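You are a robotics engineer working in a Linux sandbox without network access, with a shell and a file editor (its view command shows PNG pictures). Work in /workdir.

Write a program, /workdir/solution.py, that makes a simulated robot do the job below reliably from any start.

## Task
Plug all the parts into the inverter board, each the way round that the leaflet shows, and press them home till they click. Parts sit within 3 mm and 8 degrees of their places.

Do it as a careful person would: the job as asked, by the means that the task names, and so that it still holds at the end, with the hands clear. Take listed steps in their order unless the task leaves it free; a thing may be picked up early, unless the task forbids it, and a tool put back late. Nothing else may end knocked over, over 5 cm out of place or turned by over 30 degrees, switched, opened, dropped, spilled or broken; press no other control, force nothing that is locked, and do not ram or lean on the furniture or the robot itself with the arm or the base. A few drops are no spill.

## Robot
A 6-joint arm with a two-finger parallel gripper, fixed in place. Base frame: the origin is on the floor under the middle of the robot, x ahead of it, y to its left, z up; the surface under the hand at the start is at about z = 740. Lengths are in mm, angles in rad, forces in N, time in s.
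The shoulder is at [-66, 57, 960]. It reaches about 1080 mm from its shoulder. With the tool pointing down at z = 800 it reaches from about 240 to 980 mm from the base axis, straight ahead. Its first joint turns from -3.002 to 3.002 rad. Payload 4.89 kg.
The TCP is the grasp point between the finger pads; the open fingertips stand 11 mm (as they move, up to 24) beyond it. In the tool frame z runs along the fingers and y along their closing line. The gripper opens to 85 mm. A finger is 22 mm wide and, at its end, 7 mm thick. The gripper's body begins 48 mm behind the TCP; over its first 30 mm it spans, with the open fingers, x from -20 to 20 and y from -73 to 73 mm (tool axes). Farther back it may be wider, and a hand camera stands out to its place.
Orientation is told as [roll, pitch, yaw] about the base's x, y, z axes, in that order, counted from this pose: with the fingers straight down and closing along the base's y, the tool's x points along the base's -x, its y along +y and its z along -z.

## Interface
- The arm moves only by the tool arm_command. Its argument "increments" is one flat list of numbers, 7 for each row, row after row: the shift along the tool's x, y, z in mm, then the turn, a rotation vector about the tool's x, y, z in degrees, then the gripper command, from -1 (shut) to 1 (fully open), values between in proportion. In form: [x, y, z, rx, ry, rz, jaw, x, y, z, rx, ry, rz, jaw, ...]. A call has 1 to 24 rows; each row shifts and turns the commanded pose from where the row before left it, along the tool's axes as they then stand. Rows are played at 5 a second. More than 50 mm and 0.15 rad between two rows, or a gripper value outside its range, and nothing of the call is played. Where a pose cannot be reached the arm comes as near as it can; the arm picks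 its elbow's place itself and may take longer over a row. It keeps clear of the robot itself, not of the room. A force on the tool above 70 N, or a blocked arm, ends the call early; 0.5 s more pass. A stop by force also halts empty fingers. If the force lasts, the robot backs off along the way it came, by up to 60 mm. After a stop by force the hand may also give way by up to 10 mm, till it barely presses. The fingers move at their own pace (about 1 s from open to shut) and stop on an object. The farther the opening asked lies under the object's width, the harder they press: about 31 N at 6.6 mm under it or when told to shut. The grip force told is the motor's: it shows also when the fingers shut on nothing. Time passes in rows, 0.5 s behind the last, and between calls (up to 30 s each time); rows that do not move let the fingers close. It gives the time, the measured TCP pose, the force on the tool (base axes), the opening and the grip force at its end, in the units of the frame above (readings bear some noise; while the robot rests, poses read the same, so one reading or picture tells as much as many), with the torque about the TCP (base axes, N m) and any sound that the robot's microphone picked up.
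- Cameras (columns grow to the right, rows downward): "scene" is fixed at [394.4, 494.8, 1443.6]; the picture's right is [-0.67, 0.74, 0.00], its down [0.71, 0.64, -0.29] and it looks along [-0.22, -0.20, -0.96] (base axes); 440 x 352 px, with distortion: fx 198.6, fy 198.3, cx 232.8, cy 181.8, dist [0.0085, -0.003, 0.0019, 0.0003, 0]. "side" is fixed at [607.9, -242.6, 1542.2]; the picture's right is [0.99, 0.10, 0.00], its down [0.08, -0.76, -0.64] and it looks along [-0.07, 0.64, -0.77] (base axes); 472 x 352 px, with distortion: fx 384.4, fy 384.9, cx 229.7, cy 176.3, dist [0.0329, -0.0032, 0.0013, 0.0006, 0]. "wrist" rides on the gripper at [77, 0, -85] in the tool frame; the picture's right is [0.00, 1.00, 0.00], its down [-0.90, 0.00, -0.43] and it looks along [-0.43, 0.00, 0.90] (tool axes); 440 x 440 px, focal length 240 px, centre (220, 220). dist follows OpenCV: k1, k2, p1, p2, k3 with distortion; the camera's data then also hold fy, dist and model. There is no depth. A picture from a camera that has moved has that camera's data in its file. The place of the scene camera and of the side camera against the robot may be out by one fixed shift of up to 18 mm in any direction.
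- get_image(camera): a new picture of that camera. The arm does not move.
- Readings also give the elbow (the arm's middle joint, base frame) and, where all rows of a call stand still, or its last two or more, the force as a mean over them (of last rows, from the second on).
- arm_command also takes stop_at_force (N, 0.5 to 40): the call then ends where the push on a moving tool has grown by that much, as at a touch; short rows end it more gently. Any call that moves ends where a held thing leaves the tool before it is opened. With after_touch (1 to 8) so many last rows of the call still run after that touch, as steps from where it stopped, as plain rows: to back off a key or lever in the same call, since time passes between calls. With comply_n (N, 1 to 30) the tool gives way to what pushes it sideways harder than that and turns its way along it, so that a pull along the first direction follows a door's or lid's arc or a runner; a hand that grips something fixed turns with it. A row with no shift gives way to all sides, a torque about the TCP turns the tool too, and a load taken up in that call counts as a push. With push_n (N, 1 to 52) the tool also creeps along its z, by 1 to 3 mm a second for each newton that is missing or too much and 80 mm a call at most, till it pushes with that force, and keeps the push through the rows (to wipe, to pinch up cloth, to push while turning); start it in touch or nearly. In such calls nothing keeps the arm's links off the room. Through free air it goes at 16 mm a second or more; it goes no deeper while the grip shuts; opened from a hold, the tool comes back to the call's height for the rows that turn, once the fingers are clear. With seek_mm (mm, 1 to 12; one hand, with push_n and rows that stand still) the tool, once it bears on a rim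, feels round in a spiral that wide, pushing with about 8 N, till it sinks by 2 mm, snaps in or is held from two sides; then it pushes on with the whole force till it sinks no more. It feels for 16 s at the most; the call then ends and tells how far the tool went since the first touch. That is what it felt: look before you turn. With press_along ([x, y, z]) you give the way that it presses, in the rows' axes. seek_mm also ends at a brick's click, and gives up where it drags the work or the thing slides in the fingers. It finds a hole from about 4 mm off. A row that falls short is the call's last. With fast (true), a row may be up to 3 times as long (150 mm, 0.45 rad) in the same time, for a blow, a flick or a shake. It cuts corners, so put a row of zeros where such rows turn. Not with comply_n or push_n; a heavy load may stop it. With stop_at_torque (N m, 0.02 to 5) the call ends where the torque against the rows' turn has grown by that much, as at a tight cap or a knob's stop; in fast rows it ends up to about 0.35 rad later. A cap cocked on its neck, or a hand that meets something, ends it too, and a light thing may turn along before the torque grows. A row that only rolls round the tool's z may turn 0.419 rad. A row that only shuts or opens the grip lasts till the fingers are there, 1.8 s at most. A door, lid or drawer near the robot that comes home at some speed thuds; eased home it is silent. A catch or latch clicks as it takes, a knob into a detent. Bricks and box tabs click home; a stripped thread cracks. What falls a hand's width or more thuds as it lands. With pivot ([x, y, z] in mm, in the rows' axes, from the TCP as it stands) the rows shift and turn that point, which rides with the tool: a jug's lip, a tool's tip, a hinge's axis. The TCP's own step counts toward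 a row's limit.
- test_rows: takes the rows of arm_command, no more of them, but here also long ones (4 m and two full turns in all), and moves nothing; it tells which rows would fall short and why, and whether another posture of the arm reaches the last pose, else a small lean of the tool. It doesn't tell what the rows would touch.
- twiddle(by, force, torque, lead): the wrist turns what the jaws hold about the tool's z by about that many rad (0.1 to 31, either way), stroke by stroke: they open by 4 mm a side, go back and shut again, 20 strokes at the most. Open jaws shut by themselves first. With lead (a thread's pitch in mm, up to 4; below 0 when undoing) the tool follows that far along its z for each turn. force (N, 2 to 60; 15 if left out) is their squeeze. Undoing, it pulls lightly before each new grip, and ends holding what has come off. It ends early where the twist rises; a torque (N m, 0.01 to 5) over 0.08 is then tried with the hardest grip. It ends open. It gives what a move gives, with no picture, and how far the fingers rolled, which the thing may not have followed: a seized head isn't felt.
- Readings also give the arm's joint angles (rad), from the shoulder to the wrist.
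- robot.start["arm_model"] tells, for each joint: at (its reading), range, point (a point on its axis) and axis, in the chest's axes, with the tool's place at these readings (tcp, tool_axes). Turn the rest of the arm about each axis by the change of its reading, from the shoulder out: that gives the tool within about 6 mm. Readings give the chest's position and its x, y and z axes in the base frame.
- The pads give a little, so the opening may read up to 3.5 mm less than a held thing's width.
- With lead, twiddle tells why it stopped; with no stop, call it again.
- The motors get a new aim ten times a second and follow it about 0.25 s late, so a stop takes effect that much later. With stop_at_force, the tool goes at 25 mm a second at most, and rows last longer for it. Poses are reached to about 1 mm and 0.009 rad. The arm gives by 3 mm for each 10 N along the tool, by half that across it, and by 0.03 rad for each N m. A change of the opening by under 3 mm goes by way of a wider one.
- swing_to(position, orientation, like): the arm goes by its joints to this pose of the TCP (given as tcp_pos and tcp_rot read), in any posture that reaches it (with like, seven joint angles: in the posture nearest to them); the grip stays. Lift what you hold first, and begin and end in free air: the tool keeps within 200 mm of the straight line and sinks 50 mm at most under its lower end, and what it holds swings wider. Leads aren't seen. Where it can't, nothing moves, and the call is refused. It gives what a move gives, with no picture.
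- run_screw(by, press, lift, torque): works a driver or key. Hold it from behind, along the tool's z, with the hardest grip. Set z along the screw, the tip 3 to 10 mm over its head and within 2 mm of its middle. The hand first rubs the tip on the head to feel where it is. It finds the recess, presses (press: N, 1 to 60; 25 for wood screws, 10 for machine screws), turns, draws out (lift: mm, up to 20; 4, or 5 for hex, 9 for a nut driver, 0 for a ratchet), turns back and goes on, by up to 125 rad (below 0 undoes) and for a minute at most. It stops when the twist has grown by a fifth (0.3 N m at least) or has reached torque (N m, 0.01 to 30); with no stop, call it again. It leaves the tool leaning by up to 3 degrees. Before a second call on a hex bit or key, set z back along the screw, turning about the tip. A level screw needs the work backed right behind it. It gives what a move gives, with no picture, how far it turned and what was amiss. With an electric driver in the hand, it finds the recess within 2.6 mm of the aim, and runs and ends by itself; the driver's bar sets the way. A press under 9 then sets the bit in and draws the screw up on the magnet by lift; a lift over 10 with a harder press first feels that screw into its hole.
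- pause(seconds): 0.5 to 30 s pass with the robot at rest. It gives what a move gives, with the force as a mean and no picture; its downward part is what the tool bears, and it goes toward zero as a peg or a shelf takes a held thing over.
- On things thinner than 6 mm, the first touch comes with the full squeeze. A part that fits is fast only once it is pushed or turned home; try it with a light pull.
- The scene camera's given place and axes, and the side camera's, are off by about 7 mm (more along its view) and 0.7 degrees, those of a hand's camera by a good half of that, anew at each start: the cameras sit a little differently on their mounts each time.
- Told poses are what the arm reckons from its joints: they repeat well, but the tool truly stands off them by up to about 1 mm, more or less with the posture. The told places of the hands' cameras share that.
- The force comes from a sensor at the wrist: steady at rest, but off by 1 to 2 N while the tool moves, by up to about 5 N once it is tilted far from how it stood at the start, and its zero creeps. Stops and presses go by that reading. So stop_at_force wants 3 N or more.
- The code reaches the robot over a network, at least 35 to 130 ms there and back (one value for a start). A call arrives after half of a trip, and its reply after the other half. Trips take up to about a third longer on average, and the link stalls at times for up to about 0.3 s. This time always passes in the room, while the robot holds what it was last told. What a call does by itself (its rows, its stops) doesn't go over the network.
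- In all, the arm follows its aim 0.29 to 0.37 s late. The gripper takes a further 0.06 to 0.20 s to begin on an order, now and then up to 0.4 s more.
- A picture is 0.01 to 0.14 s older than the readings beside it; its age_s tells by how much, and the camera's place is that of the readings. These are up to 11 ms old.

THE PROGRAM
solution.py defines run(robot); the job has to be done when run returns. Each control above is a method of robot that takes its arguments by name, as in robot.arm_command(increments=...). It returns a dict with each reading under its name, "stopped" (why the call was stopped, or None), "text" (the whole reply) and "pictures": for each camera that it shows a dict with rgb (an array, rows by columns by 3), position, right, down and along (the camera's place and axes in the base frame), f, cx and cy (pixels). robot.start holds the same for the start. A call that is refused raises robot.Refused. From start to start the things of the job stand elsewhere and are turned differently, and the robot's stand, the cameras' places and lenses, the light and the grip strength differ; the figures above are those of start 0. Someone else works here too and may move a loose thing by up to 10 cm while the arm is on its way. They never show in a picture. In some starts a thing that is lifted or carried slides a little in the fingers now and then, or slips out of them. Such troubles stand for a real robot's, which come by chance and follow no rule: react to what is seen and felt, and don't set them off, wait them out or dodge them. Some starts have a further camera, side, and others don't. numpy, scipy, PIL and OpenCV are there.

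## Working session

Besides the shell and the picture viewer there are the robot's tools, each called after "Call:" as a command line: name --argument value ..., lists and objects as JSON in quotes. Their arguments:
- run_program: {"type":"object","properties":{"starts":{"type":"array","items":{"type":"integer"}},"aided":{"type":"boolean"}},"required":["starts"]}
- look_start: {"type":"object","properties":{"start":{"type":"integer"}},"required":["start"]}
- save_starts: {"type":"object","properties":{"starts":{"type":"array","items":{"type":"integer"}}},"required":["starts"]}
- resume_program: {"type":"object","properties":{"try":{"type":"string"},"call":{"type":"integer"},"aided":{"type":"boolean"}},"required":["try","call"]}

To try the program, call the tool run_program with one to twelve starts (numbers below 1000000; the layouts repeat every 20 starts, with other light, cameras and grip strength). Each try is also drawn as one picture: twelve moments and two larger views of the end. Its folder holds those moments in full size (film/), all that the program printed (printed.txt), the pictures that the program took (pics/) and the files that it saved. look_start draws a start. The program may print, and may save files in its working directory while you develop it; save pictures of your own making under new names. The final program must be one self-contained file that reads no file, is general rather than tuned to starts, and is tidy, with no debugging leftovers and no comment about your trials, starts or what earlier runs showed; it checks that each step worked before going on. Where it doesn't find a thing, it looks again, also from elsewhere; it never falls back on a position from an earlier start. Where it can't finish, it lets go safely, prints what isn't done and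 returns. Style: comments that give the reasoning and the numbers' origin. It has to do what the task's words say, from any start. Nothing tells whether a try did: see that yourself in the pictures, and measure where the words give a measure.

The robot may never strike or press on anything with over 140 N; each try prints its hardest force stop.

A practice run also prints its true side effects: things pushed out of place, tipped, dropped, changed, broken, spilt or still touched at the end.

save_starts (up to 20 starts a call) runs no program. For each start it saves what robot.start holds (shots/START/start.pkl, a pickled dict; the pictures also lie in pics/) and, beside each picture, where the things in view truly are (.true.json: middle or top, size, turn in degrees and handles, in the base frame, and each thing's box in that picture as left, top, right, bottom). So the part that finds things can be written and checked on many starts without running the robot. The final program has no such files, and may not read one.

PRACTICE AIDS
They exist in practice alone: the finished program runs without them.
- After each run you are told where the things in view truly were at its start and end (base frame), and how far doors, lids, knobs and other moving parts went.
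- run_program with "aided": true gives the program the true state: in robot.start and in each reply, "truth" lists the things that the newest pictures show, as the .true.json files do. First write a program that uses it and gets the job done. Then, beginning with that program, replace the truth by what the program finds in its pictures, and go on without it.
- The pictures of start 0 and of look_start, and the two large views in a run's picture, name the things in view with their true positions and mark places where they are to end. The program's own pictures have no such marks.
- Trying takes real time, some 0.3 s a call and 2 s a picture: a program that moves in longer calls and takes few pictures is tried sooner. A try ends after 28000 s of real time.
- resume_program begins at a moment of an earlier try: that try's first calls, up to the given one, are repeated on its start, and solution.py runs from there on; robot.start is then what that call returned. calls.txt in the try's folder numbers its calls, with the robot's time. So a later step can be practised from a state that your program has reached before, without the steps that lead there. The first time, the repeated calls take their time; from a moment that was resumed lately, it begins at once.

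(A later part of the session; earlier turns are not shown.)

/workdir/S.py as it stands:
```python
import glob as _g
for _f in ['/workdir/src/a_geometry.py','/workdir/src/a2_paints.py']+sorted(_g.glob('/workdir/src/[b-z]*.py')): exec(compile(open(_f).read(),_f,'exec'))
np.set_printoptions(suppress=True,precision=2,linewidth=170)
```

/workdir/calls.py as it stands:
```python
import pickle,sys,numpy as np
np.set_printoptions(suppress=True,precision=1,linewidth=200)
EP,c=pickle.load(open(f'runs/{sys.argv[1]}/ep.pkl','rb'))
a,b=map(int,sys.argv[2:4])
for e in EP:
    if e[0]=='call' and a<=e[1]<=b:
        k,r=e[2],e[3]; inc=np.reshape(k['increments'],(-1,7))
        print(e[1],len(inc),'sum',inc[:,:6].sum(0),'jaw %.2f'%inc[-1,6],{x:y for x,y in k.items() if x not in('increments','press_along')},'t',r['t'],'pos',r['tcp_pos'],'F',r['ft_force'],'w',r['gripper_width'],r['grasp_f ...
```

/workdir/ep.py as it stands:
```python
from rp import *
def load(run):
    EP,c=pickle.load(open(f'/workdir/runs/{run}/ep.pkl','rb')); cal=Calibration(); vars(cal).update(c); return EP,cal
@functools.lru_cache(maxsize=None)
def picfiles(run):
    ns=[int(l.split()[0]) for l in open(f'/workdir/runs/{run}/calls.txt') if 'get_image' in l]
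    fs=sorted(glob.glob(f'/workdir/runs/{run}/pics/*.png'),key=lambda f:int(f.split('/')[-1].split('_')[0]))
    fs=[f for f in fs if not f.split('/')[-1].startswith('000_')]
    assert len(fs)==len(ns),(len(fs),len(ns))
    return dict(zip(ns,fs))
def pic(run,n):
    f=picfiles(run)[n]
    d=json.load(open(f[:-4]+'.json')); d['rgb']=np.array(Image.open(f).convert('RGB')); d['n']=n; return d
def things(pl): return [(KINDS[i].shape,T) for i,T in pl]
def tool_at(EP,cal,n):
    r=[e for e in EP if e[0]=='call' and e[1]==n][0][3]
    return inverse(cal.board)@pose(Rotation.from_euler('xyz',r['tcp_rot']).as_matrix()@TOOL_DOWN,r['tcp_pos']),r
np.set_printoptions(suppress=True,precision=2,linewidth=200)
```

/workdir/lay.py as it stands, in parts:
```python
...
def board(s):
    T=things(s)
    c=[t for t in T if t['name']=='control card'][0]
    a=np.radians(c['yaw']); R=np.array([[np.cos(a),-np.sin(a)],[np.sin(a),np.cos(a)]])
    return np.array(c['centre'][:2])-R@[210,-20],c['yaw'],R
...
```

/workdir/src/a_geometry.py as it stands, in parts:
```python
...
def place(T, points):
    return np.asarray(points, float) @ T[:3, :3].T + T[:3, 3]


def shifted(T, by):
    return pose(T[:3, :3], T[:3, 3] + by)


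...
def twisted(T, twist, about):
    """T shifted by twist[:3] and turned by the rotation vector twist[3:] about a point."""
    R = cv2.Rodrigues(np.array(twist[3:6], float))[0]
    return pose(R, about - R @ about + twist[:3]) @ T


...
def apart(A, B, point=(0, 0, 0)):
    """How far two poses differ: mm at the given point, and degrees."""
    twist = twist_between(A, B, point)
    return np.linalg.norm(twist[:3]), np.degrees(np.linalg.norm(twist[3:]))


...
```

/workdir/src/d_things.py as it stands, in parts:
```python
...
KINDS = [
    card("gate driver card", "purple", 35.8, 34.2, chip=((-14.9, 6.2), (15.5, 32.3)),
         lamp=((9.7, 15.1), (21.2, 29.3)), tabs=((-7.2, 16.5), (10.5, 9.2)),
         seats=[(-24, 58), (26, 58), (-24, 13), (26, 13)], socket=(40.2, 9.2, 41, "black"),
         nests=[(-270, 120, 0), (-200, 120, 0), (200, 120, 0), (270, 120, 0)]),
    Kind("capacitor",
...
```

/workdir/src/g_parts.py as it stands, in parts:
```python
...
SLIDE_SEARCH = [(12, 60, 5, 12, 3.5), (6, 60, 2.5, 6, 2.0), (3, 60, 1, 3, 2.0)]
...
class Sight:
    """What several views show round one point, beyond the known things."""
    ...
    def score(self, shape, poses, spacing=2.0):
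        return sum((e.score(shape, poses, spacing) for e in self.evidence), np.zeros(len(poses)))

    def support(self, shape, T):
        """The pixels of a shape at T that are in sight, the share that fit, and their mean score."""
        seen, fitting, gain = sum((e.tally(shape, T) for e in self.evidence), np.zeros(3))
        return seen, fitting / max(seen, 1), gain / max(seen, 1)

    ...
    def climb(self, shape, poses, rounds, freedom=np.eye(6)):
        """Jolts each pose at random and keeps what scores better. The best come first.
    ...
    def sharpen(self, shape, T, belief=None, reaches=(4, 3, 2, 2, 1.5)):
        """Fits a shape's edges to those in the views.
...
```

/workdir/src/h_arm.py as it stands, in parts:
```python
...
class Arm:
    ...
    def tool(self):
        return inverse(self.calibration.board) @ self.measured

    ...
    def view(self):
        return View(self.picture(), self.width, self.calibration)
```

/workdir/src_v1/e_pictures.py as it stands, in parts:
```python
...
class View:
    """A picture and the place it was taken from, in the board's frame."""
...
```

View /workdir/v/a.png

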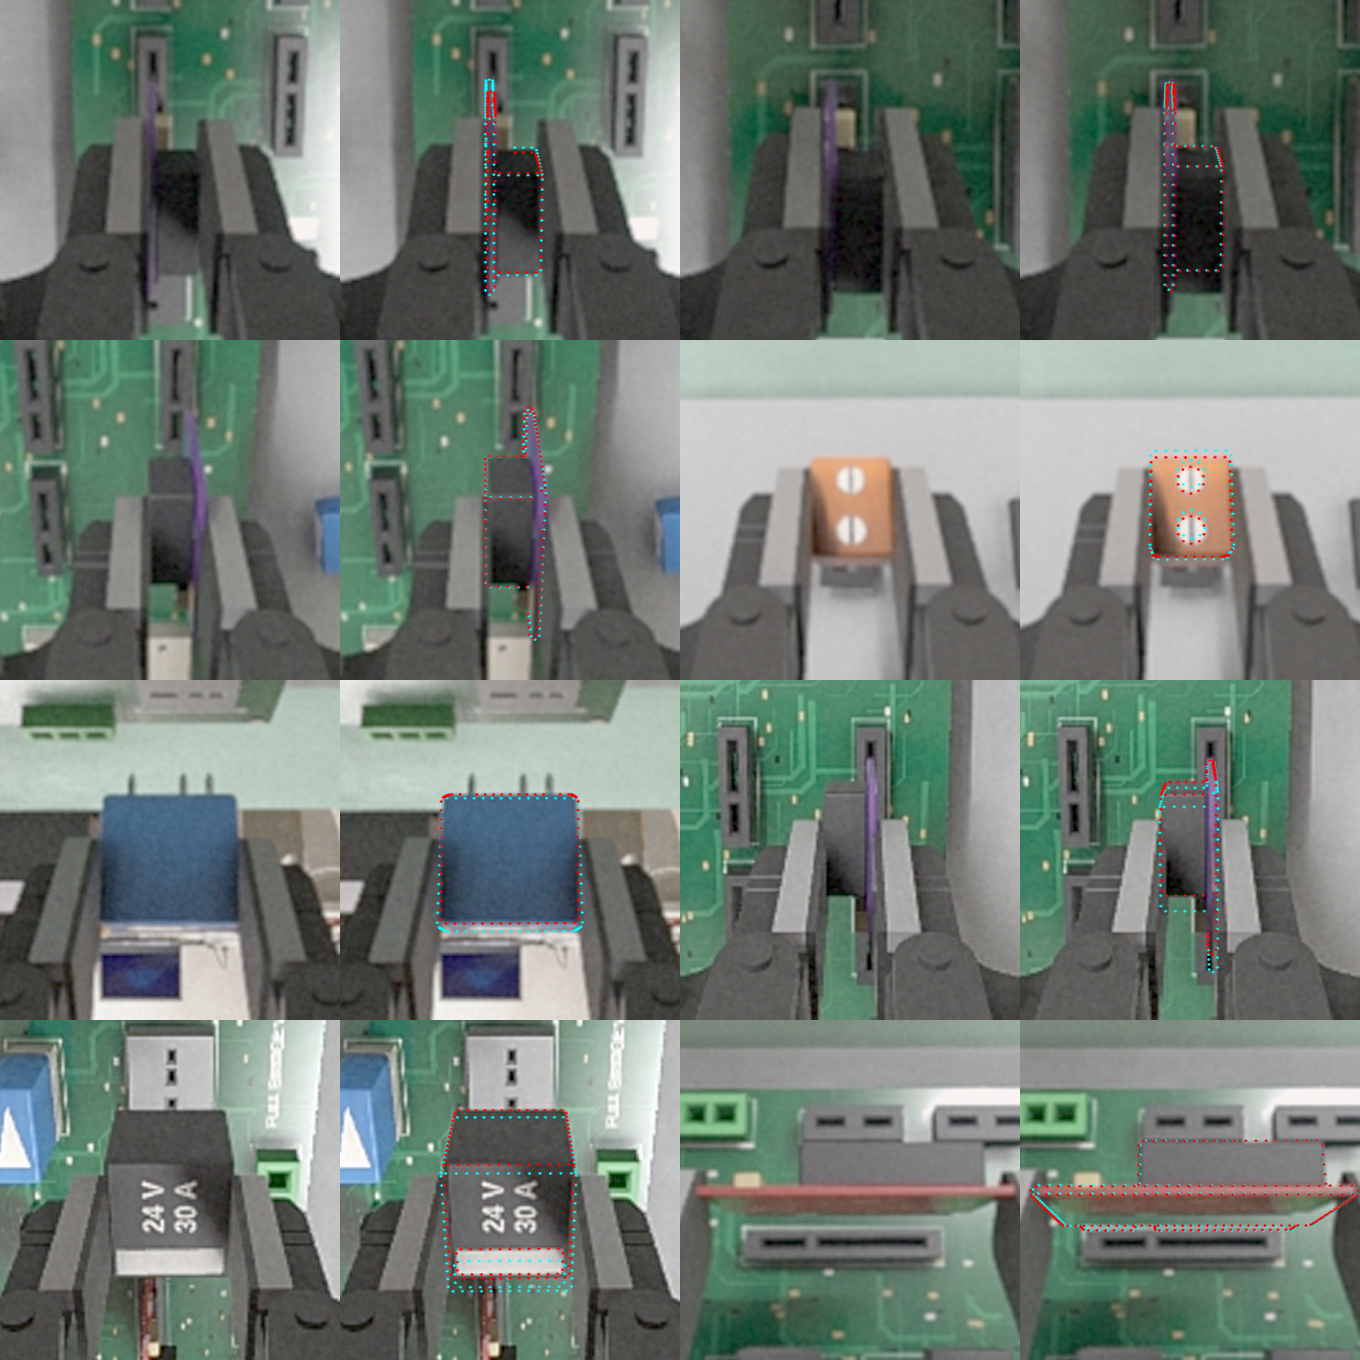

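```bash
cd /workdir; export OMP_NUM_THREADS=1; cat > t.py <<'EOF'
from ep import *
NM={'round capacitor':'capacitor','black relay':'relay','yellow fuse':'fuse'}
for run in ['013_start13','013_start17','013_start12','013_start11','013_start1']:
    EP,cal=load(run); TR={e[1]:e[2] for e in EP if e[0]=='pic'}
    print(run)
    last=None
    for e in EP:
        if e[0]=='held':
            k=KINDS[e[2]]; m=place(cal.board@e[5],k.shape.middle)+(0,0,748-cal.board[2,3])
            ts=[t for t in TR[e[1]] or [] if NM.get(t['name'],t['name'])==k.name]
            if not ts: continue
            t=min(ts,key=lambda t:np.linalg.norm(t['centre']-m))
            if last is not None and e[1]-last<4: last=e[1]; continue
            last=e[1]
            v=View(pic(run,e[1]),e[3][0][1],cal)
            d=(t['centre']-m)@cal.board[:3,:3]
            print('  ',e[1],k.name[:8],'board',d.round(1),'tool',(d@v.tool[:3,:3]).round(1),'down in tool',(-v.tool[2,:3]).round(1),'tilt',t.get('tilt'),round(np.degrees(np.arccos(min(e[5][2,2],1)))))
print(t)
EOF
python3 t.py
```

```text
013_start13
   42 gate dri board [ 0.1  0.5 -4.5] tool [-1.3  0.5  4.3] down in tool [-0.3  0.   1. ] tilt 3 0
   67 gate dri board [-0.2  1.2 -0.1] tool [0.2 1.2 0.2] down in tool [-0.3  0.   1. ] tilt 1 1
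   91 gate dri board [-0.7  0.4 -2.9] tool [-0.   0.4  3. ] down in tool [-0.3  0.   1. ] tilt 1 0
   114 gate dri board [-0.4  0.3 -0.2] tool [0.3 0.3 0.3] down in tool [-0.3 -0.   1. ] tilt 1 0
   139 capacito board [-0.5  0.7 -0.1] tool [ 0.7 -0.3  0.3] down in tool [-0.3 -0.   1. ] tilt 0 0
   164 capacito board [-0.5  0.3  0.4] tool [ 0.5  0.3 -0.3] down in tool [-0.3 -0.   1. ] tilt 0 0
   188 capacito board [0.6 0.7 0.2] tool [-0.8 -0.2 -0.4] down in tool [-0.3 -0.   1. ] tilt 0 0
   221 current  board [-0.1 -0.2  0.3] tool [-0.2 -0.1 -0.3] down in tool [ 0. -0.  1.] tilt 91 90
   243 current  board [-0.2  1.5 -1.8] tool [-2.3  0.2  0.1] down in tool [-0.7 -0.   0.7] tilt 1 0
   268 ring cho board [ 0.6 -0.2  0.4] tool [-0.7  0.1 -0.4] down in tool [0. 0. 1.] tilt 90 90
   316 ring cho board [-0.8  0.7  0.2] tool [ 1.1  0.2 -0.2] down in tool [-0.  0.  1.] tilt 90 90
   342 ring cho board [ 0.4  1.3 -0.2] tool [ 1.   0.4 -0.8] down in tool [ 0.7 -0.   0.7] tilt 1 0
   365 control  board [-0.4  0.7  0. ] tool [0.4 0.7 0.1] down in tool [-0.3  0.   1. ] tilt 1 0
   397 relay board [ 0.5  0.7 -4. ] tool [ 0.5 -0.7  4. ] down in tool [-0. -0.  1.] tilt 1 0
   422 fuse board [-0.1  2.4 -1.1] tool [ 0.9 -0.1  2.5] down in tool [-0.7  0.   0.7] tilt 2 0
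   449 fuse board [-0.2  1.1 -0.5] tool [ 0.1 -0.2  1.2] down in tool [-0.9 -0.   0.5] tilt 1 0
   475 green te board [-0.4  0.4 -2.3] tool [0.4 0.4 2.3] down in tool [-0. -0.  1.] tilt 0 0
   499 orange t board [0.5 1.  0.7] tool [ 1.   0.5 -0.7] down in tool [ 0. -0.  1.] tilt 1 1
013_start17
   43 gate dri board [-2.4  1.   0. ] tool [2.3 1.  0.6] down in tool [-0.3 -0.   1. ] tilt 1 0
   68 gate dri board [-2.7  0.9  0.4] tool [2.7 0.9 0.3] down in tool [-0.3 -0.   1. ] tilt 0 0
   92 gate dri board [-3.   0.2  0.7] tool [3.1 0.2 0.1] down in tool [-0.3 -0.   1. ] tilt 1 0
   117 gate dri board [-2.4  0.9  0.1] tool [2.4 0.9 0.5] down in tool [-0.3 -0.   1. ] tilt 0 0
   141 capacito board [-1.6  0.2  0.3] tool [-0.2  1.6  0.1] down in tool [ 0.  -0.3  1. ] tilt 91 90
   163 capacito board [-1.9 -0.2  0.1] tool [0.9 0.8 1.5] down in tool [-0.9  0.   0.5] tilt 0 0
   188 capacito board [-0.7  0.8 -0.2] tool [ 0.  -1.   0.2] down in tool [-0.3  0.   1. ] tilt 1 0
   211 capacito board [-2.   0.   0.2] tool [1.  1.7 0. ] down in tool [-0.3  0.   1. ] tilt 0 1
   249 current  board [-1.4  0.6 -0.6] tool [ 0.6 -1.4  0.6] down in tool [-0.  0.  1.] tilt 90 90
   277 current  board [-1.2  0.3 -0.3] tool [-0.4  1.2  0. ] down in tool [-0.7 -0.   0.7] tilt 1 0
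   302 ring cho board [-0.7  0.5 -0.1] tool [-0.4  0.7 -0.3] down in tool [-0.7 -0.   0.7] tilt 0 0
   325 control  board [-2.2  1.3  0.7] tool [ 2.3  1.3 -0.1] down in tool [-0.3  0.   1. ] tilt 1 0
   350 relay board [-1.   0.8 -3.2] tool [-1.  -0.8  3.2] down in tool [-0.  0.  1.] tilt 3 0
   375 fuse board [-1.4  0.5 -0.3] tool [-0.   1.4  0.6] down in tool [0.9 0.  0.5] tilt 2 0
   423 fuse board [-1.4  1.   0. ] tool [-0.5  1.4  0.8] down in tool [ 0.9 -0.   0.5] tilt 1 0
   448 green te board [-1.4 -0.1 -0.7] tool [-1.4  0.1  0.7] down in tool [ 0. -0.  1.] tilt 2 0
   472 orange t board [-1.2  0.5  0.2] tool [-0.5  1.2 -0.2] down in tool [0. 0. 1.] tilt 2 0
013_start12
   42 gate dri board [ 1.8 -0.8  0.2] tool [-1.7 -0.8 -0.7] down in tool [-0.3 -0.   1. ] tilt 0 1
   66 gate dri board [ 1.5 -1.  -0.6] tool [-1.6 -1.   0.2] down in tool [-0.3  0.   1. ] tilt 1 0
   91 gate dri board [ 1.  -1.2  0.1] tool [-0.9 -1.2 -0.4] down in tool [-0.3 -0.   1. ] tilt 1 1
   114 gate dri board [ 1.7 -1.7  0.1] tool [-1.6 -1.7 -0.5] down in tool [-0.3 -0.   1. ] tilt 1 0
   138 capacito board [ 2.1 -0.4 -0.8] tool [-2.   0.1 -1. ] down in tool [-0.7 -0.   0.7] tilt 0 0
   165 capacito board [ 1.3 -0.7  0.5] tool [-1.3  0.1 -0.8] down in tool [-0.3 -0.   1. ] tilt 1 1
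   188 capacito board [ 0.8 -2.2 -0.7] tool [ 1.3 -1.8  1. ] down in tool [-0.3 -0.   1. ] tilt 1 0
   214 current  board [ 1.1 -0.7 -1.6] tool [-0.1  1.3  1.6] down in tool [-0. -0.  1.] tilt 88 90
   239 current  board [ 1.6 -0.6  0. ] tool [-0.5  1.6  0.3] down in tool [0.5 0.  0.9] tilt 1 0
   316 ring cho board [1.4 0.  0.2] tool [-0.  -1.4 -0.2] down in tool [ 0. -0.  1.] tilt 90 90
   340 ring cho board [ 1.6 -1.6 -0.4] tool [-1.4  1.6 -0.8] down in tool [-0.7 -0.   0.7] tilt 0 0
   363 control  board [ 0.8 -1.7  0.3] tool [-0.7 -1.7 -0.5] down in tool [-0.3 -0.   1. ] tilt 1 0
   388 relay board [ 2.1 -1.  -0.4] tool [-1.8 -1.  -1.2] down in tool [-0.7 -0.   0.7] tilt 1 0
   414 fuse board [ 1.7 -1.6 -1.3] tool [-2.1  1.7 -0.1] down in tool [-0.7  0.   0.7] tilt 1 0
   438 fuse board [ 1.  -0.7 -1.6] tool [-1.8  1.   0.2] down in tool [-0.9 -0.   0.5] tilt 1 0
   462 green te board [ 1.  -1.2 -0.3] tool [-0.9 -1.2  0.3] down in tool [-0. -0.  1.] tilt 1 0
   512 orange t board [ 1.4 -2.2  0.6] tool [ 2.2 -1.4 -0.6] down in tool [0. 0. 1.] tilt 0 0
013_start11
   42 gate dri board [-0.1 -0.1  0.3] tool [-0.1  0.1 -0.3] down in tool [-0.3  0.   1. ] tilt 1 0
   50 gate dri board [ 2.9 -1.1 16.5] tool [  8.6   0.9 -14.3] down in tool [-0.4  0.   0.9] tilt 0 1
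   58 gate dri board [ 3.8 -0.4 15.4] tool [  8.7   0.1 -13.3] down in tool [-0.3  0.   0.9] tilt 1 1
   66 gate dri board [ 4.1 -0.2 16.1] tool [  9.   -0.1 -13.9] down in tool [-0.3  0.   0.9] tilt 2 2
   77 gate dri board [ 3.7 -0.2 15.4] tool [  8.4   0.1 -13.4] down in tool [-0.3  0.   0.9] tilt 2 2
   85 gate dri board [ 4.  -0.2 16.1] tool [  9.    0.1 -14. ] down in tool [-0.3  0.   0.9] tilt 2 2
   106 gate dri board [-0.7 -0.9 -0.7] tool [ 0.7 -0.9  0.7] down in tool [ 0. -0.  1.] tilt 1 0
   132 gate dri board [-2.1 -0.9  0. ] tool [ 2.  -0.9  0.5] down in tool [-0.3 -0.   1. ] tilt 1 0
   156 gate dri board [-2.2 -0.8  0.3] tool [ 2.2 -0.8  0.2] down in tool [-0.3 -0.   1. ] tilt 1 0
   181 gate dri board [ 0.  -0.9  1. ] tool [ 0.2 -0.9 -1. ] down in tool [-0.3 -0.   1. ] tilt 0 1
   235 capacito board [-0.9 -0.1 -0.1] tool [-0.3  0.8 -0.3] down in tool [-0.9  0.   0.5] tilt 1 0
   260 capacito board [-0.5 -0.3  0.4] tool [ 0.2 -0.6 -0.4] down in tool [-0.3 -0.   1. ] tilt 1 0
   285 capacito board [-0.4 -1.6 -0.2] tool [1.5 0.4 0.7] down in tool [-0.3  0.   1. ] tilt 1 0
   310 current  board [ 0.2 -0.6 -0.2] tool [-0.5 -0.4  0.2] down in tool [-0. -0.  1.] tilt 89 90
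   334 current  board [-0.3  1.  -1. ] tool [ 1.4 -0.3  0.4] down in tool [0.5 0.  0.9] tilt 1 1
   550 control  board [ 0.  -2.3 -0.8] tool [ 1.1 -0.   2.2] down in tool [-0.7  0.   0.7] tilt 4 0
   576 relay board [ 0.3 -1.6  0.1] tool [ 0.3  1.6 -0.1] down in tool [-0.  0.  1.] tilt 2 0
   600 fuse board [-1.1 -0.4 -1.4] tool [-1.5 -1.1  0.4] down in tool [-0.9 -0.   0.5] tilt 3 1
   627 fuse board [-1.1 -0.7 -1.1] tool [-1.4 -1.1 -0. ] down in tool [-0.9  0.   0.5] tilt 1 0
   652 green te board [-1.7 -0.9 -0.3] tool [-1.7  0.9  0.3] down in tool [0. 0. 1.] tilt 1 0
   677 orange t board [-0.8 -0.3  0.1] tool [ 0.3  0.8 -0.1] down in tool [0. 0. 1.] tilt 1 0
013_start1
   42 gate dri board [ 0.5  0.4 -0.3] tool [ 0.4 -0.4  0.4] down in tool [-0.3  0.   1. ] tilt 1 0
   66 gate dri board [-0.   0.6  0.5] tool [ 0.2  0.6 -0.4] down in tool [-0.3  0.   1. ] tilt 0 0
   90 gate dri board [0.5 0.1 0.4] tool [-0.5  0.1 -0.4] down in tool [0. 0. 1.] tilt 1 0
   115 gate dri board [-0.2  0.8  0.8] tool [ 0.4  0.8 -0.7] down in tool [-0.3  0.   1. ] tilt 0 0
   141 capacito board [-0.7 -0.9 -0.5] tool [-1.2  0.1  0.2] down in tool [-0.3  0.   1. ] tilt 1 0
   165 capacito board [ 0.2 -0.2  0.1] tool [-0.2 -0.1 -0.2] down in tool [-0.3  0.   1. ] tilt 1 0
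   215 capacito board [ 0.9 -0.4 -2. ] tool [-1.2  0.1  1.9] down in tool [-0.9 -0.   0.5] tilt 1 0
   222 capacito board [ 1.4 -0.4 -1.9] tool [-1.   0.   2.1] down in tool [-0.9 -0.   0.5] tilt 1 1
   231 capacito board [-1.1 -0.6 -0.6] tool [-1.   0.8 -0.5] down in tool [-0.9  0.   0.5] tilt 6 2
   253 capacito board [ 0.3 -0.4 -0.4] tool [ 0.1 -0.5  0.5] down in tool [-0.3 -0.   1. ] tilt 1 0
   281 current  board [ 0.1 -0.6  0.9] tool [-0.6 -0.3 -0.9] down in tool [0. 0. 1.] tilt 90 90
   305 current  board [ 0.1  1.1 -1.1] tool [1.5 0.1 0.4] down in tool [ 0.5 -0.   0.9] tilt 0 0
   330 ring cho board [1.3 0.2 0.8] tool [ 1.6  0.  -0. ] down in tool [-0.5 -0.   0.9] tilt 89 90
   352 ring cho board [-0.2 -0.6 -0.7] tool [-0.9 -0.2  0.1] down in tool [-0.7 -0.   0.7] tilt 1 0
   376 control  board [-0.5  0.7  0.7] tool [ 0.7  0.7 -0.6] down in tool [-0.3  0.   1. ] tilt 0 0
   401 relay board [-1.1 -0.2  0.6] tool [ 1.1 -0.2 -0.6] down in tool [0. 0. 1.] tilt 1 0
   425 fuse board [-0.1 -0.7 -0.2] tool [0.7 0.1 0.2] down in tool [0. 0. 1.] tilt 91 90
   448 fuse board [-1.  -1.8 -1.4] tool [-2.3 -1.  -0.2] down in tool [-0.7 -0.   0.7] tilt 4 0
   472 fuse board [-0.4 -0.9  0.2] tool [-0.2 -0.4 -0.9] down in tool [-0.9 -0.   0.5] tilt 0 1
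   496 green te board [ 0.1  0.3 -0.2] tool [-0.2  0.3  0.1] down in tool [-0.3  0.   1. ] tilt 1 0
   523 orange t board [-0.   0.9  0.2] tool [ 0.9 -0.  -0.2] down in tool [0. 0. 1.] tilt 1 0
{'name': 'orange terminal block', 'centre': [554.0, 359.0, 807.0], 'size': [20.0, 17.0, 30.0], 'yaw': -45.0, 'tilt': 0, 'foot_top_z': [792.0, 822.0]}
```

```bash
cd /workdir; export OMP_NUM_THREADS=1; cat > test_held.py <<'EOF'
from ep import *
import S
S.log=lambda *a:None
def variants(kind,view,known,expected,rng):
    shape, axes = kind.shape, view.tool[:3, :3]
    sight = Sight([view], known, place(expected, shape.middle), rng, held=True)
    moves = np.array([np.r_[axes[:, 0], 0, 0, 0], np.r_[axes[:, 2], 0, 0, 0], np.r_[0, 0, 0, axes[:, 1]], np.r_[0, 0, 0, expected[:3, 2] * kind.round]])
    def fitted(T, centre, mm, degrees):
        leeway = moves * np.array([mm, mm, np.radians(degrees), np.radians(6)])[:, None]
        spread = leeway.T @ leeway + np.diag(np.repeat([0.6, np.radians(0.7)], 3) ** 2)
        T, _, edges_met = sight.sharpen(shape, T, (centre, np.linalg.inv(spread)))
        return T, edges_met + sight.score(shape, T[None])[0]/max(sight.support(shape, expected)[0], 600)
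    kept=fitted(expected,expected,1,2.5)
    c=sight.climb(shape, np.array([expected] * 12), SLIDE_SEARCH, moves.T @ moves)[0]
    old=fitted(c,c,2.5,6); cen=fitted(c,expected,2,3.5); cen2=fitted(c,expected,1.3,2.5)
    starts=[fitted(shifted(expected,d),expected,1.5,3) for d in (-3.5*Z,3.5*axes[:,2],0.7*axes[:,1],-0.7*axes[:,1])]
    ms=max([(kept[0],kept[1]+0.05),*starts],key=lambda f:f[1])
    pick=lambda a,th: (a if a[1]-kept[1]>th else kept)[0]
    both=max([(ms[0],ms[1]+0.15),cen],key=lambda f:f[1])
    return [expected,kept[0],pick(old,0.25),pick(cen,0.1),pick(cen2,0.05),ms[0],both[0]]
rng=np.random.default_rng(0); R=[]
for run in sys.argv[2:]:
    run='013_start'+run; EP,cal=load(run); last=-9
    for e in EP:
        if e[0]=='held':
            first=e[1]-last>6; last=e[1]
            if not first or e[6] is None: continue
            if (run,e[1]) in [('013_start13',n) for n in (42,91,397,422,475)]+[('013_start17',350),('013_start11',550)] or (run=='013_start11' and 43<e[1]<90): continue
            k=KINDS[e[2]]; v=View(pic(run,e[1]),e[3][0][1],cal); true=e[5]; ax=v.tool[:3,:3]
            for slide in (0,1):
                d=(Z if rng.random()<0.5 else -ax[:,2])*rng.uniform(2,5)*slide
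                ex=twisted(true,np.r_[d,ax[:,1]*np.radians(rng.uniform(-4,4))*slide],place(true,k.shape.middle))
                out=variants(k,v,things(e[4]),ex,rng)
                tip=-k.pin_length*Z
                R.append((run,e[1],k.name,slide,[(np.linalg.norm((place(T,tip)-place(true,tip))@true[:3,:2]),abs((place(T,tip)-place(true,tip))@true[:3,2]),apart(T,true)[1]) for T in out]))
pickle.dump(R,open(sys.argv[1],'wb'))
EOF
(python3 test_held.py h1.pkl 1 2 3 4 5 7 & python3 test_held.py h2.pkl 10 11 12 13 15 17; wait); cat > t.py <<'EOF'
import pickle,numpy as np
np.set_printoptions(suppress=True,precision=1,linewidth=200)
R=pickle.load(open('h1.pkl','rb'))+pickle.load(open('h2.pkl','rb'))
for s in (0,1):
    E=np.array([r[4] for r in R if r[3]==s]); print('slide',s,len(E))
    for i,n in enumerate('expected kept old cen cen2 multi both'.split()):
        print('  %8s'%n,*[np.percentile(E[:,i,j],[50,90,98,100]) for j in range(3)], (E[:,i,0]>2).sum())
EOF
python3 t.py
```

```text
slide 0 201
  expected [0. 0. 0. 0.] [0. 0. 0. 0.] [0. 0. 0. 0.] 0
      kept [0.5 1.1 1.4 1.8] [0.4 1.  1.3 1.9] [0.9 2.  2.7 3.8] 0
       old [0.5 1.2 1.7 4.2] [0.4 1.  1.9 9. ] [0.9 1.9 2.6 4.7] 2
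       cen [0.5 1.2 2.  3.9] [0.5 1.2 1.7 3.1] [0.9 2.  3.3 7.6] 4
      cen2 [0.5 1.2 1.8 3.8] [0.5 1.  1.7 1.9] [0.9 2.  4.1 7.4] 4
     multi [0.5 1.2 1.6 1.8] [0.5 1.1 1.8 2.1] [0.9 2.  2.6 3.9] 0
      both [0.5 1.2 1.7 3.8] [0.5 1.1 1.7 2.1] [0.9 2.  2.6 3.9] 1
slide 1 201
  expected [0.9 3.2 4.8 5.6] [3.4 4.8 5.  5. ] [2.1 3.5 3.9 4. ] 48
      kept [1.  2.7 4.4 6.3] [2.8 4.7 5.  5.4] [2.4 4.8 5.6 7.2] 45
       old [ 0.8  2.4  4.8 14.8] [ 1.1  4.   4.9 10.1] [ 1.5  4.3 10.5 25. ] 29
       cen [0.7 1.8 3.5 6.9] [0.8 2.7 4.5 4.9] [ 1.1  3.2  7.2 19.1] 19
      cen2 [0.7 1.9 3.4 5.8] [1.2 3.2 4.5 4.8] [ 1.1  3.2  7.2 16.7] 20
     multi [0.7 1.7 2.9 3.7] [0.9 3.1 4.1 5.2] [1.3 3.3 4.3 7.7] 14
      both [0.7 1.6 2.9 6.9] [0.9 3.1 4.1 5.2] [ 1.1  2.6  5.4 19.1] 15
```

```bash
cd /workdir; export OMP_NUM_THREADS=1; python3 - <<'EOF'
s=open('test_held.py').read()
a=s.index("    c=sight.climb"); b=s.index("rng=np.random")
s=s[:a]+'''    m=place(expected,shape.middle); y=axes[:,1]
    def multi(ds,mm,deg,bonus=0.05):
        F=[fitted(twisted(expected,np.r_[d,y*np.radians(a)],m),expected,mm,deg) for d,a in ds]
        return max([(F[0][0],F[0][1]+bonus),*F[1:]],key=lambda f:f[1])[0]
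    A=[(0*Z,0),(-3.5*Z,0),(3.5*axes[:,2],0),(0.7*y,0),(-0.7*y,0)]
    B=A+[(d,a) for d in (-3.5*Z,3.5*axes[:,2]) for a in (-3,3)]
    C=A+[(d*s,0) for d in (-Z,axes[:,2]) for s in (2,5)]
    return [multi(A,1.5,3),multi(A,2,3),multi(A,2,2),multi(B,1.5,3),multi(B,2,3),multi(C,2,2.5),multi(C+B[5:],2,2.5,0.02)]
'''+s[b:]
open('test_held.py','w').write(s)
EOF
(python3 test_held.py h1.pkl 1 2 3 4 5 7 & python3 test_held.py h2.pkl 10 11 12 13 15 17; wait); sed -i "s/expected kept old cen cen2 multi both/A1.5 A2 A22 B1.5 B2 C CB/" t.py; python3 t.py
```

```text
slide 0 201
      A1.5 [0.5 1.2 1.7 2.9] [0.6 1.3 2.  2.7] [0.9 2.1 3.2 4.4] 2
        A2 [0.5 1.3 1.9 3.2] [0.7 1.6 2.5 3.4] [0.9 2.1 3.3 4.7] 2
       A22 [0.5 1.3 1.8 2.3] [0.7 1.6 2.4 3.8] [0.8 1.8 2.6 3.2] 2
      B1.5 [0.5 1.4 2.6 5.5] [0.6 1.4 2.1 2.7] [0.9 2.1 4.4 7.9] 6
        B2 [0.6 1.4 2.7 5.6] [0.7 1.7 2.5 3.4] [1.  2.2 4.7 7.8] 6
         C [0.6 1.3 2.1 3.3] [0.7 1.6 2.5 3.6] [0.9 2.  3.5 5.6] 6
        CB [0.6 1.5 2.7 5.6] [0.7 1.7 2.5 3.6] [0.9 2.1 4.7 7.7] 9
slide 1 201
      A1.5 [0.7 1.8 2.5 4.4] [0.9 3.4 4.4 5. ] [1.3 3.4 4.8 5.7] 12
        A2 [0.7 1.9 2.7 4.7] [0.8 2.8 4.3 6.3] [1.3 3.2 4.9 5.6] 14
       A22 [0.7 1.8 2.8 4.8] [0.8 2.8 4.6 5.4] [1.3 3.3 4.6 5.2] 14
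      B1.5 [0.7 1.7 2.4 4.3] [0.9 2.9 4.1 5. ] [1.1 2.5 4.  7.2] 12
        B2 [0.7 1.8 2.7 4.7] [0.8 2.3 3.9 5.4] [1.2 2.5 4.5 7.1] 16
         C [0.6 1.7 2.8 4.8] [0.8 2.4 4.3 5.4] [1.2 2.8 4.2 6.2] 12
        CB [0.6 1.8 2.7 4.8] [0.8 2.2 4.  5.4] [1.1 2.6 4.4 6.9] 13
```

```bash
cd /workdir; grep -v "^  fit\|^    held" runs/013_start1/log.txt | sed -n '/#2[01][0-9] truth-insp/,/#2[56][0-9] truth-insp/p' | cut -c1-200; python3 calls.py 013_start1 216 232 300; grep -h "seek" runs/013*/log.txt | cut -c1-200; sed -n '/^class Blocks/,/^def /p' src/b_shapes.py
```

```text
      #205 truth-inspected [0.30 0.72 0.58] tilt 90/89
  plan nest [-200 50.0 6.6] 14.5 30.0 [6.0 6.0] lean [34.0 60.0]
  last look [0.63 0.11 -0.34 0.36 0.07 -0.13] [0.82 0.82 0.48]
  at part False [-1.08 0.04 -0.58]
  width 29.6 30.0 [-2.34 -2.61 0.10]
      #215 truth-expected [0.93 -0.39 -1.96] tilt 1/0 | -result [1.05 -0.64 -2.24] tilt 1/2
      #217 truth-expected [0.80 -0.74 -2.00] tilt 1/1 | -result [0.84 -0.81 -2.01] tilt 1/1
  lined up shift [-0.27 0.59 -0.29] off [-2.21 -0.13 -0.35 0.41 -0.04 0.06] aim-tool [2.52 -0.15 0.67]
  before push [0.56 -0.19 9.6 -0.08 -0.16 0.02]
  pushed 5.0 False [0.38 -0.15 8.9 -0.09 -0.22 -0.04] [0.14 4.0 -1.30]
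  seek stopped in row 1: it sank and bears again, or is held from two sides;  False [0.30 0.78 3.3 0.09 -0.39 0.02] [0.00 4.1 -1.20]
      #222 truth-expected [1.35 -0.42 -1.86] tilt 1/1 | -result [1.44 -0.50 -1.76] tilt 1/1
  not in [-1.36 1.00 2.41 0.47 -0.15 0.23]
      #224 truth-expected [0.75 -0.63 -1.28] tilt 1/1 | -result [0.84 -0.60 -1.30] tilt 1/1
      #226 truth-expected [1.16 -1.37 -1.06] tilt 1/1 | -result [1.16 -1.43 -1.11] tilt 1/1
  lined up shift [-0.32 0.77 0.04] off [-0.93 0.24 -0.57 0.14 -0.50 0.30] aim-tool [1.57 -0.92 0.72]
  before push [0.57 0.23 9.1 0.12 -0.57 0.20]
  pushed 5.0 False [0.17 0.76 3.2 0.22 -0.59 0.29] [0.07 4.9 -1.20]
  seek stopped in row 1: it sank and bears again, or is held from two sides;  False [4.8 -0.70 3.9 0.66 -0.47 1.17] [-0.28 3.4 -0.60]
      #231 truth-expected [-1.06 -0.55 -0.63] tilt 6/2 | -result [-0.29 -0.73 -0.02] tilt 6/4
  not in [1.61 0.89 2.37 2.31 3.00 0.36]
capacitor 464
      #242 truth-inspected [0.16 -0.26 0.10] tilt 0/1
  plan seat [-94.0 11.0 38.0] 4.3 30.0 [6.0 6.0] lean [14.0 15.0]
  last look [0.30 0.33 0.44 -0.21 -0.70 0.20] [0.76 0.84 0.23]
  at part False [0.26 0.23 0.45]
  width 29.6 30.0 [-0.42 0.57 0.00]
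      #253 truth-expected [0.34 -0.40 -0.42] tilt 1/0 | -result [0.81 0.25 0.67] tilt 1/1
      #255 truth-expected [0.57 0.10 0.48] tilt 1/1 | -result [0.72 0.33 0.29] tilt 1/1
  lined up shift [-0.45 0.45 0.70] off [0.10 -0.00 -0.05 -0.58 0.45 0.47] aim-tool [0.01 -0.92 -0.46]
  before push [0.59 0.01 8.8 0.04 0.05 -0.13]
  pushed 19.0 True [0.16 0.02 -1.08 0.04 0.05 -0.25] [-1.13 -0.56 -0.00]
current sensor 518
      #272 truth-inspected [0.38 1.40 0.77] tilt 90/91
  plan floor [-315 -66.0 6.7] 15.0 29.8 [6.0 6.0] lean [1.00 0.00]
  last look [0.16 0.67 0.11 -0.42 -0.83 0.03] [0.88 0.94 0.77]
  at part False [-0.38 0.08 0.51]
  width 30.0 29.8 [-0.42 -0.85 0.30]
      #281 truth-expected [0.07 -0.61 0.89] tilt 90/90 | -result [-0.22 -0.10 0.97] tilt 90/90
  laid [0.34 -0.70 -0.03]
current sensor 567
      #295 truth-inspected [0.05 0.44 0.56] tilt 90/90
  plan seat [95.0 8.0 39.0] 8.0 29.8 [6.0 6.0] lean [60.0 30.0]
  last look [-0.13 0.79 -0.33 -0.19 -0.08 0.11] [0.85 0.93 0.73]
  at part False [-0.28 -0.07 0.12]
  width 30.0 29.8 [-1.63 -0.07 1.50]
      #305 truth-expected [0.07 1.12 -1.09] tilt 0/0 | -result [0.22 0.96 0.34] tilt 0/1
      #307 truth-expected [0.19 0.93 -0.27] tilt 1/1 | -result [0.20 1.07 -0.13] tilt 1/1
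  lined up shift [-0.53 0.76 0.11] off [0.62 -0.10 -0.95 0.14 0.09 0.28] aim-tool [-0.08 -0.83 0.75]
  before push [0.80 -0.37 9.1 0.16 0.09 0.16]
  pushed 19.0 True [0.41 -0.38 0.29 -0.24 -0.20 0.38] [-0.78 -0.78 -0.10]
ring choke 615
      #319 truth-inspected [1.46 0.22 0.92] tilt 93/94
  plan floor [-319 -60.0 9.8] 22.7 51.1 [6.0 6.0] lean [28.0 30.0]
  last look [-0.41 -0.55 -0.28 -0.27 -0.17 -0.34] [0.88 0.94 0.72]
  at part False [0.18 -0.47 0.47]
  width 51.4 51.1 [0.50 1.20 0.30]
      #330 truth-expected [1.34 0.15 0.81] tilt 89/90 | -result [0.68 -0.39 0.83] tilt 89/90
  laid [-0.11 0.86 0.02]
ring choke 660
      #342 truth-inspected [0.27 -0.25 0.23] tilt 93/93
  plan seat [95.0 55.0 39.0] 8.5 37.0 [6.0 6.0] lean [48.0 45.0]
  last look [0.24 0.04 -0.52 0.30 0.35 0.15] [0.56 0.76 0.53]
  at part False [-0.16 0.11 -0.35]
  width 38.1 37.0 [-1.70 -0.85 1.40]
      #352 truth-expected [-0.19 -0.63 -0.71] tilt 1/0 | -result [-0.35 -0.97 -0.60] tilt 1/2
      #354 truth-expected [-0.24 -0.39 0.29] tilt 0/1 | -result [-0.27 -0.48 0.01] tilt 0/1
  lined up shift [-0.25 0.58 -0.14] off [0.15 -2.20 0.27 0.24 -0.01 -0.17] aim-tool [0.17 1.73 0.11]
  before push [0.59 -0.22 10.0 0.22 -0.04 -0.22]
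  pushed 19.0 True [1.15 0.78 2.18 0.68 -0.17 -0.39] [0.07 2.19 2.60]
control card 706
      #367 truth-inspected [0.30 0.78 1.15] tilt 3/2
  plan seat [4.0 -28.0 41.0] 4.1 11.0 [6.0 6.0] lean [15.0 15.0]
  last look [0.01 0.59 -0.20 -0.12 0.17 -0.12] [0.88 0.85 0.38]
  at part False [-0.17 -0.32 0.07]
  width 10.7 11.0 [-0.64 -1.34 0.80]
      #376 truth-expected [-0.49 0.68 0.70] tilt 0/0 | -result [-0.35 0.27 0.60] tilt 0/1
      #378 truth-expected [0.05 -0.02 0.88] tilt 0/1 | -result [0.22 0.13 0.29] tilt 0/1
  lined up shift [-0.78 0.50 0.20] off [0.09 -0.58 0.20 0.08 -0.81 0.61] aim-tool [0.59 0.06 0.22]
  before push [-0.17 0.40 11.1 -0.01 -0.16 -0.14]
  pushed 19.0 True [-0.16 0.79 -0.57 0.15 -0.57 0.33] [-1.20 -1.34 0.80]
relay 751
      #390 truth-inspected [0.47 0.69 -0.31] tilt 0/1
  plan seat [100 -36.0 41.0] 4.2 25.8 [6.0 6.0] lean [1.00 0.00]
  last look [0.21 0.20 -0.80 -0.19 0.70 -0.56] [0.87 0.98 0.61]
  at part False [-0.13 -0.21 -0.65]
  width 25.9 25.8 [-0.21 -0.50 0.80]
      #401 truth-expected [-1.12 -0.19 0.57] tilt 1/0 | -result [-1.33 -0.11 1.24] tilt 1/1
      #403 truth-expected [-0.11 -0.18 0.99] tilt 1/1 | -result [-0.00 -0.26 0.88] tilt 1/1
  lined up shift [-0.67 0.39 0.00] off [-0.55 -0.38 -0.89 0.02 0.23 0.01] aim-tool [1.02 0.12 1.00]
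  before push [-0.15 -0.24 10.9 0.05 0.14 -0.10]
  pushed 19.0 True [0.88 0.57 -0.67 0.28 -0.20 0.02] [-0.07 -0.50 1.60]
fuse 793
      #415 truth-inspected [0.17 0.24 0.85] tilt 87/87
  plan floor [-310 -69.8 4.3] 16.1 28.8 [6.0 6.0] lean [3.0 0.00]
  last look [-0.08 -0.16 -0.01 0.31 -0.05 0.11] [0.68 0.29 -0.16]
  at part False [-0.01 -0.16 -0.39]
  width 28.9 28.8 [-0.21 -1.06 1.50]
      #425 truth-expected [-0.06 -0.75 -0.25] tilt 91/90 | -result [-0.06 0.05 -0.10] tilt 91/89
  laid [0.34 0.28 0.76]
fuse 838
      #437 truth-inspected [-0.65 -0.04 0.24] tilt 87/88
  plan seat [-45.0 -68.0 44.0] 8.4 28.8 [6.0 6.0] lean [43.0 45.0]
  last look [-0.27 0.00 -1.04 -0.64 -0.25 0.18] [0.67 0.71 0.55]
  at part False [-0.30 -0.22 -0.10]
  width 29.2 28.8 [-0.14 0.56 1.40]
      #448 truth-expected [-1.00 -1.76 -1.44] tilt 4/0 | -result [-1.16 -1.40 -1.16] tilt 4/1
      #450 truth-expected [-0.23 -1.83 -0.54] tilt 4/1 | -result [-0.12 -1.52 -0.51] tilt 4/1
  lined up shift [0.01 0.86 -0.52] off [-1.07 -2.26 0.17 -1.23 0.02 0.32] aim-tool [0.87 0.97 0.31]
  before push [0.31 0.31 15.8 -0.20 0.15 0.30]
  pushed 19.0 True [0.80 1.30 0.99 0.60 -0.21 -0.13] [-0.42 2.12 2.60]
fuse 886
      #463 truth-inspected [-0.01 -0.52 0.08] tilt 87/88
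  plan seat [0.00 -68.0 44.0] 9.2 28.8 [6.0 4.0] lean [28.0 60.0]
  last look [-0.11 -0.15 -0.34 0.63 -0.12 -0.45] [0.76 0.95 0.78]
  at part False [0.10 -0.14 0.10]
  width 28.9 28.8 [-0.35 0.07 -0.60]
      #472 truth-expected [-0.37 -0.87 0.23] tilt 0/1 | -result [-0.44 -0.58 0.18] tilt 0/2
      #474 truth-expected [-0.67 -1.06 0.97] tilt 2/1 | -result [-0.67 -1.03 0.95] tilt 2/1
  lined up shift [0.12 0.82 -0.30] off [-1.09 -1.90 -0.51 0.24 0.04 0.22] aim-tool [0.81 1.12 0.88]
  before push [0.16 0.29 14.7 0.22 0.05 0.17]
  pushed 19.0 True [0.08 1.26 0.50 0.51 0.00 0.41] [0.43 3.4 3.5]
green terminal block 934
      #486 truth-inspected [0.39 0.34 0.95] tilt 0/1
  plan seat [55.0 -72.0 41.0] 4.2 16.7 [6.0 6.0] lean [16.0 15.0]
  last look [0.29 -0.27 0.30 -0.58 0.29 -0.14] [0.90 0.91 0.73]
  at part False [0.20 0.12 0.40]
  width 17.0 16.7 [-0.28 0.42 1.10]
      #496 truth-expected [0.13 0.31 -0.15] tilt 1/0 | -result [0.59 0.45 0.49] tilt 1/1
      #498 truth-expected [0.30 -0.34 0.74] tilt 1/1 | -result [0.61 -0.22 0.30] tilt 1/1
  lined up shift [-0.66 0.31 0.13] off [0.66 -0.43 0.87 -0.36 0.40 0.08] aim-tool [-0.30 -0.15 -0.57]
  before push [0.01 -0.45 11.8 0.16 0.04 0.01]
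  pushed 19.0 True [-0.24 0.84 0.14 0.27 0.10 -0.14] [-1.13 -0.85 0.80]
orange terminal block 979
      #512 truth-inspected [-0.33 0.05 0.19] tilt 0/1
  plan seat [-112 -73.0 41.0] 4.3 20.2 [6.0 6.0] lean [1.00 0.00]
  last look [0.44 -0.09 -0.28 -0.24 0.35 -0.08] [0.94 0.80 0.59]
  at part False [0.29 -0.34 0.10]
  width 20.4 20.2 [-0.00 -0.85 0.50]
      #523 truth-expected [-0.02 0.86 0.25] tilt 1/0 | -result [-0.08 0.93 1.11] tilt 1/1
      #525 truth-expected [0.15 -0.02 0.58] tilt 0/1 | -result [0.09 -0.44 0.68] tilt 0/2
  lined up shift [-0.42 1.08 0.15] off [-0.30 -0.99 -0.55 2.32 -0.06 0.07] aim-tool [0.74 0.49 0.31]
  before push [0.14 -0.37 11.1 -0.27 0.01 0.02]
  pushed 19.0 True [0.21 0.55 -1.11 0.19 0.01 -0.09] [-0.64 -0.35 1.00]
  final gate driver card [2061 0.63 0.16] [165 -108]
  final gate driver card [2363 0.81 0.36] [189 -382]
  final gate driver card [2533 0.70 0.13] [203 -307]
  final gate driver card [2774 0.84 0.31] [222 -541]
  final ring choke [4674 0.84 0.67] [374 374]
  final control card [3966 0.63 0.35] [317 -247]
  final fuse [1369 0.70 0.54] [110 110]
  final fuse [1448 0.48 0.31] [116 116]
  final green terminal block [2592 0.83 0.16] [273 27.4]
  final orange terminal block [1163 0.65 0.09] [94.4 61.6]
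  final capacitor [3840 0.71 0.03] [1858 1031]
  final capacitor [4106 0.79 0.20] [2139 754]
  final relay [3212 0.92 0.13] [834 167]
  final current sensor [3135 0.84 0.56] [716 404]
  final capacitor [4157 0.77 0.15] [1669 793]
All parts are plugged in. 1056
216 10 sum [-37.4  -0.4  20.8  -1.2   1.5   0.3] jaw -0.48 {'stop_at_force': 5.0} t 436.7 pos [569.5, 525.9, 801.7] F [2.7, 2.7, -2.4] w 29.6 32.0  None
218 3 sum [ 0.3 -0.7  0.5  0.   0.2 -0.3] jaw -0.48 {} t 438.1 pos [570.4, 525.6, 801.9] F [2.7, 3.0, -2.1] w 29.6 32.3  None
219 11 sum [-12.8  -0.2   6.9   0.   -0.   -0. ] jaw -0.48 {'stop_at_force': 5.0} t 439.5 pos [570.3, 525.8, 801.2] F [2.9, 2.7, -1.3] w 29.6 32.3 stopped in row 4: the force on the tool changed by as much as was asked; the commanded pose now lies on the row's line, as far along as the tool got None
220 1 sum [ 0.  0.  0.  0. -0. -0.] jaw -0.48 {'push_n': 9, 'seek_mm': 4} t 442.3 pos [570.7, 526.5, 795.6] F [2.9, 2.9, -1.2] w 29.6 32.3 stopped in row 1: it sank and bears again, or is held from two sides; the commanded pose is now the measured one None
221 1 sum [0.  0.  0.  0.1 0.3 0.2] jaw -0.48 {} t 443.2 pos [570.5, 526.6, 795.6] F [2.6, 3.6, -1.8] w 29.6 32.4  None
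223 7 sum [ 8.5  0.1 -4.5 -0.   0.   0. ] jaw -0.48 {'stop_at_force': 7.0} t 445.4 pos [571.1, 527.2, 805.0] F [2.8, 3.2, -2.9] w 29.6 31.7  None
225 2 sum [-3.2  1.2  2.1  0.1  0.7 -0.3] jaw -0.48 {'stop_at_force': 5.0} t 446.7 pos [570.4, 526.3, 801.4] F [2.9, 3.2, -2.8] w 29.6 32.0  None
227 3 sum [ 0.5 -0.5  0.2 -0.4 -0.   0.1] jaw -0.48 {} t 448.1 pos [570.4, 526.3, 801.3] F [2.9, 3.4, -2.7] w 29.6 32.3  None
228 10 sum [-12.5  -0.2   6.4  -0.   -0.   -0. ] jaw -0.48 {'stop_at_force': 5.0} t 450.0 pos [570.4, 526.9, 795.4] F [3.5, 3.4, -1.2] w 29.6 32.5 stopped in row 7: the force on the tool changed by as much as was asked; the commanded pose now lies on the row's line, as far along as the tool got None
229 1 sum [ 0.  0.  0.  0. -0. -0.] jaw -0.48 {'push_n': 9, 'seek_mm': 4} t 457.0 pos [572.2, 522.2, 796.2] F [2.2, 2.6, -0.6] w 29.6 32.0 stopped in row 1: it sank and bears again, or is held from two sides; the commanded pose is now the measured one None
230 1 sum [-0.   0.   0.   1.3  0.1  0.1] jaw -0.48 {} t 457.9 pos [572.2, 522.7, 796.1] F [2.1, 3.3, -2.5] w 29.6 32.2  None
232 1 sum [-0.  0.  0.  0. -0.  0.] jaw -0.02 {} t 459.3 pos [572.2, 522.6, 796.2] F [3.0, 3.0, -2.5] w 41.1 0.0  None
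  seek stopped in row 1: it sank and bears again, or is held from two sides;  False [0.30 0.78 3.3 0.09 -0.39 0.02] [0.00 4.1 -1.20]
  seek stopped in row 1: it sank and bears again, or is held from two sides;  False [4.8 -0.70 3.9 0.66 -0.47 1.17] [-0.28 3.4 -0.60]
  seek stopped in row 1: it sank and bears again, or is held from two sides;  False [0.40 -0.93 1.52 0.87 1.01 -0.76] [-0.84 1.70 0.50]
  seek stopped in row 1: it sank and bears again, or is held from two sides;  True [0.30 -5.3 -0.08 -3.2 -0.83 0.04] [-2.90 -0.50 1.40]
  seek stopped in row 1: it sank and bears again, or is held from two sides;  True [-1.41 0.34 -0.34 0.47 0.68 -0.10] [0.50 0.64 0.90]
  seek stopped in row 1: it sank and bears again, or is held from two sides;  True [0.30 -2.55 -0.15 -1.28 0.32 -0.67] [-0.99 -0.42 0.40]
  seek stopped in row 1: it sank and bears again, or is held from two sides;  False [-2.67 -0.38 -2.57 0.13 0.53 0.53] [0.40 -0.10 -0.20]
  seek None False [-2.00 -0.93 -3.4 0.65 1.43 0.54] [-3.6 13.9 6.3]
  seek stopped in row 1: it sank and bears again, or is held from two sides;  True [-0.28 2.36 0.38 8.7 -0.43 -0.14] [0.60 0.10 0.90]
class Blocks:
    """The solids of placed shapes, [(shape, pose), ...], for measuring distances."""

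    def __init__(self, placed):
        rows = np.vstack([shape.blocks for shape, _ in placed])
        T = np.array([T for shape, T in placed for _ in shape.blocks])
        self.middles = np.einsum("nij,nj->ni", T[:, :3, :3], rows[:, :3]) + T[:, :3, 3]
        self.axes = rows[:, 3:12].reshape(-1, 3, 3) @ T[:, :3, :3].transpose(0, 2, 1)
        self.halves, self.rounding = rows[:, 12:15], rows[:, 15]
        reach = np.einsum("ni,nij->nj", self.halves, np.abs(self.axes))
        self.low, self.high = self.middles - reach, self.middles + reach

    def gaps(self, points, radii, far):
        """Distance of each ball from the nearest solid (negative inside), far at the most."""
        reach, columns = np.broadcast_to(radii + far, len(points)), points.T.copy()
        low, high = columns - reach, columns + reach
        near = np.flatnonzero((self.high > low.min(1)).all(1) & (self.low < high.max(1)).all(1))
        close = low[2] < self.high[near, 2, None]
        for k in (0, 1):
            close &= (low[k] < self.high[near, k, None]) & (high[k] > self.low[near, k, None])
        solid, ball = np.nonzero(close)
        solid = near[solid]
        local = np.einsum("nij,nj->ni", self.axes[solid], points[ball] - self.middles[solid])
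        out, rounding = np.abs(local) - self.halves[solid], self.rounding[solid]
        side = outside(out[:, 0] + rounding, out[:, 1] + rounding) - rounding
        gaps = np.full(len(points), float(far))
        np.minimum.at(gaps, ball, outside(side, out[:, 2]) + far - reach[ball])
        return gaps


def outside(a, b):
```

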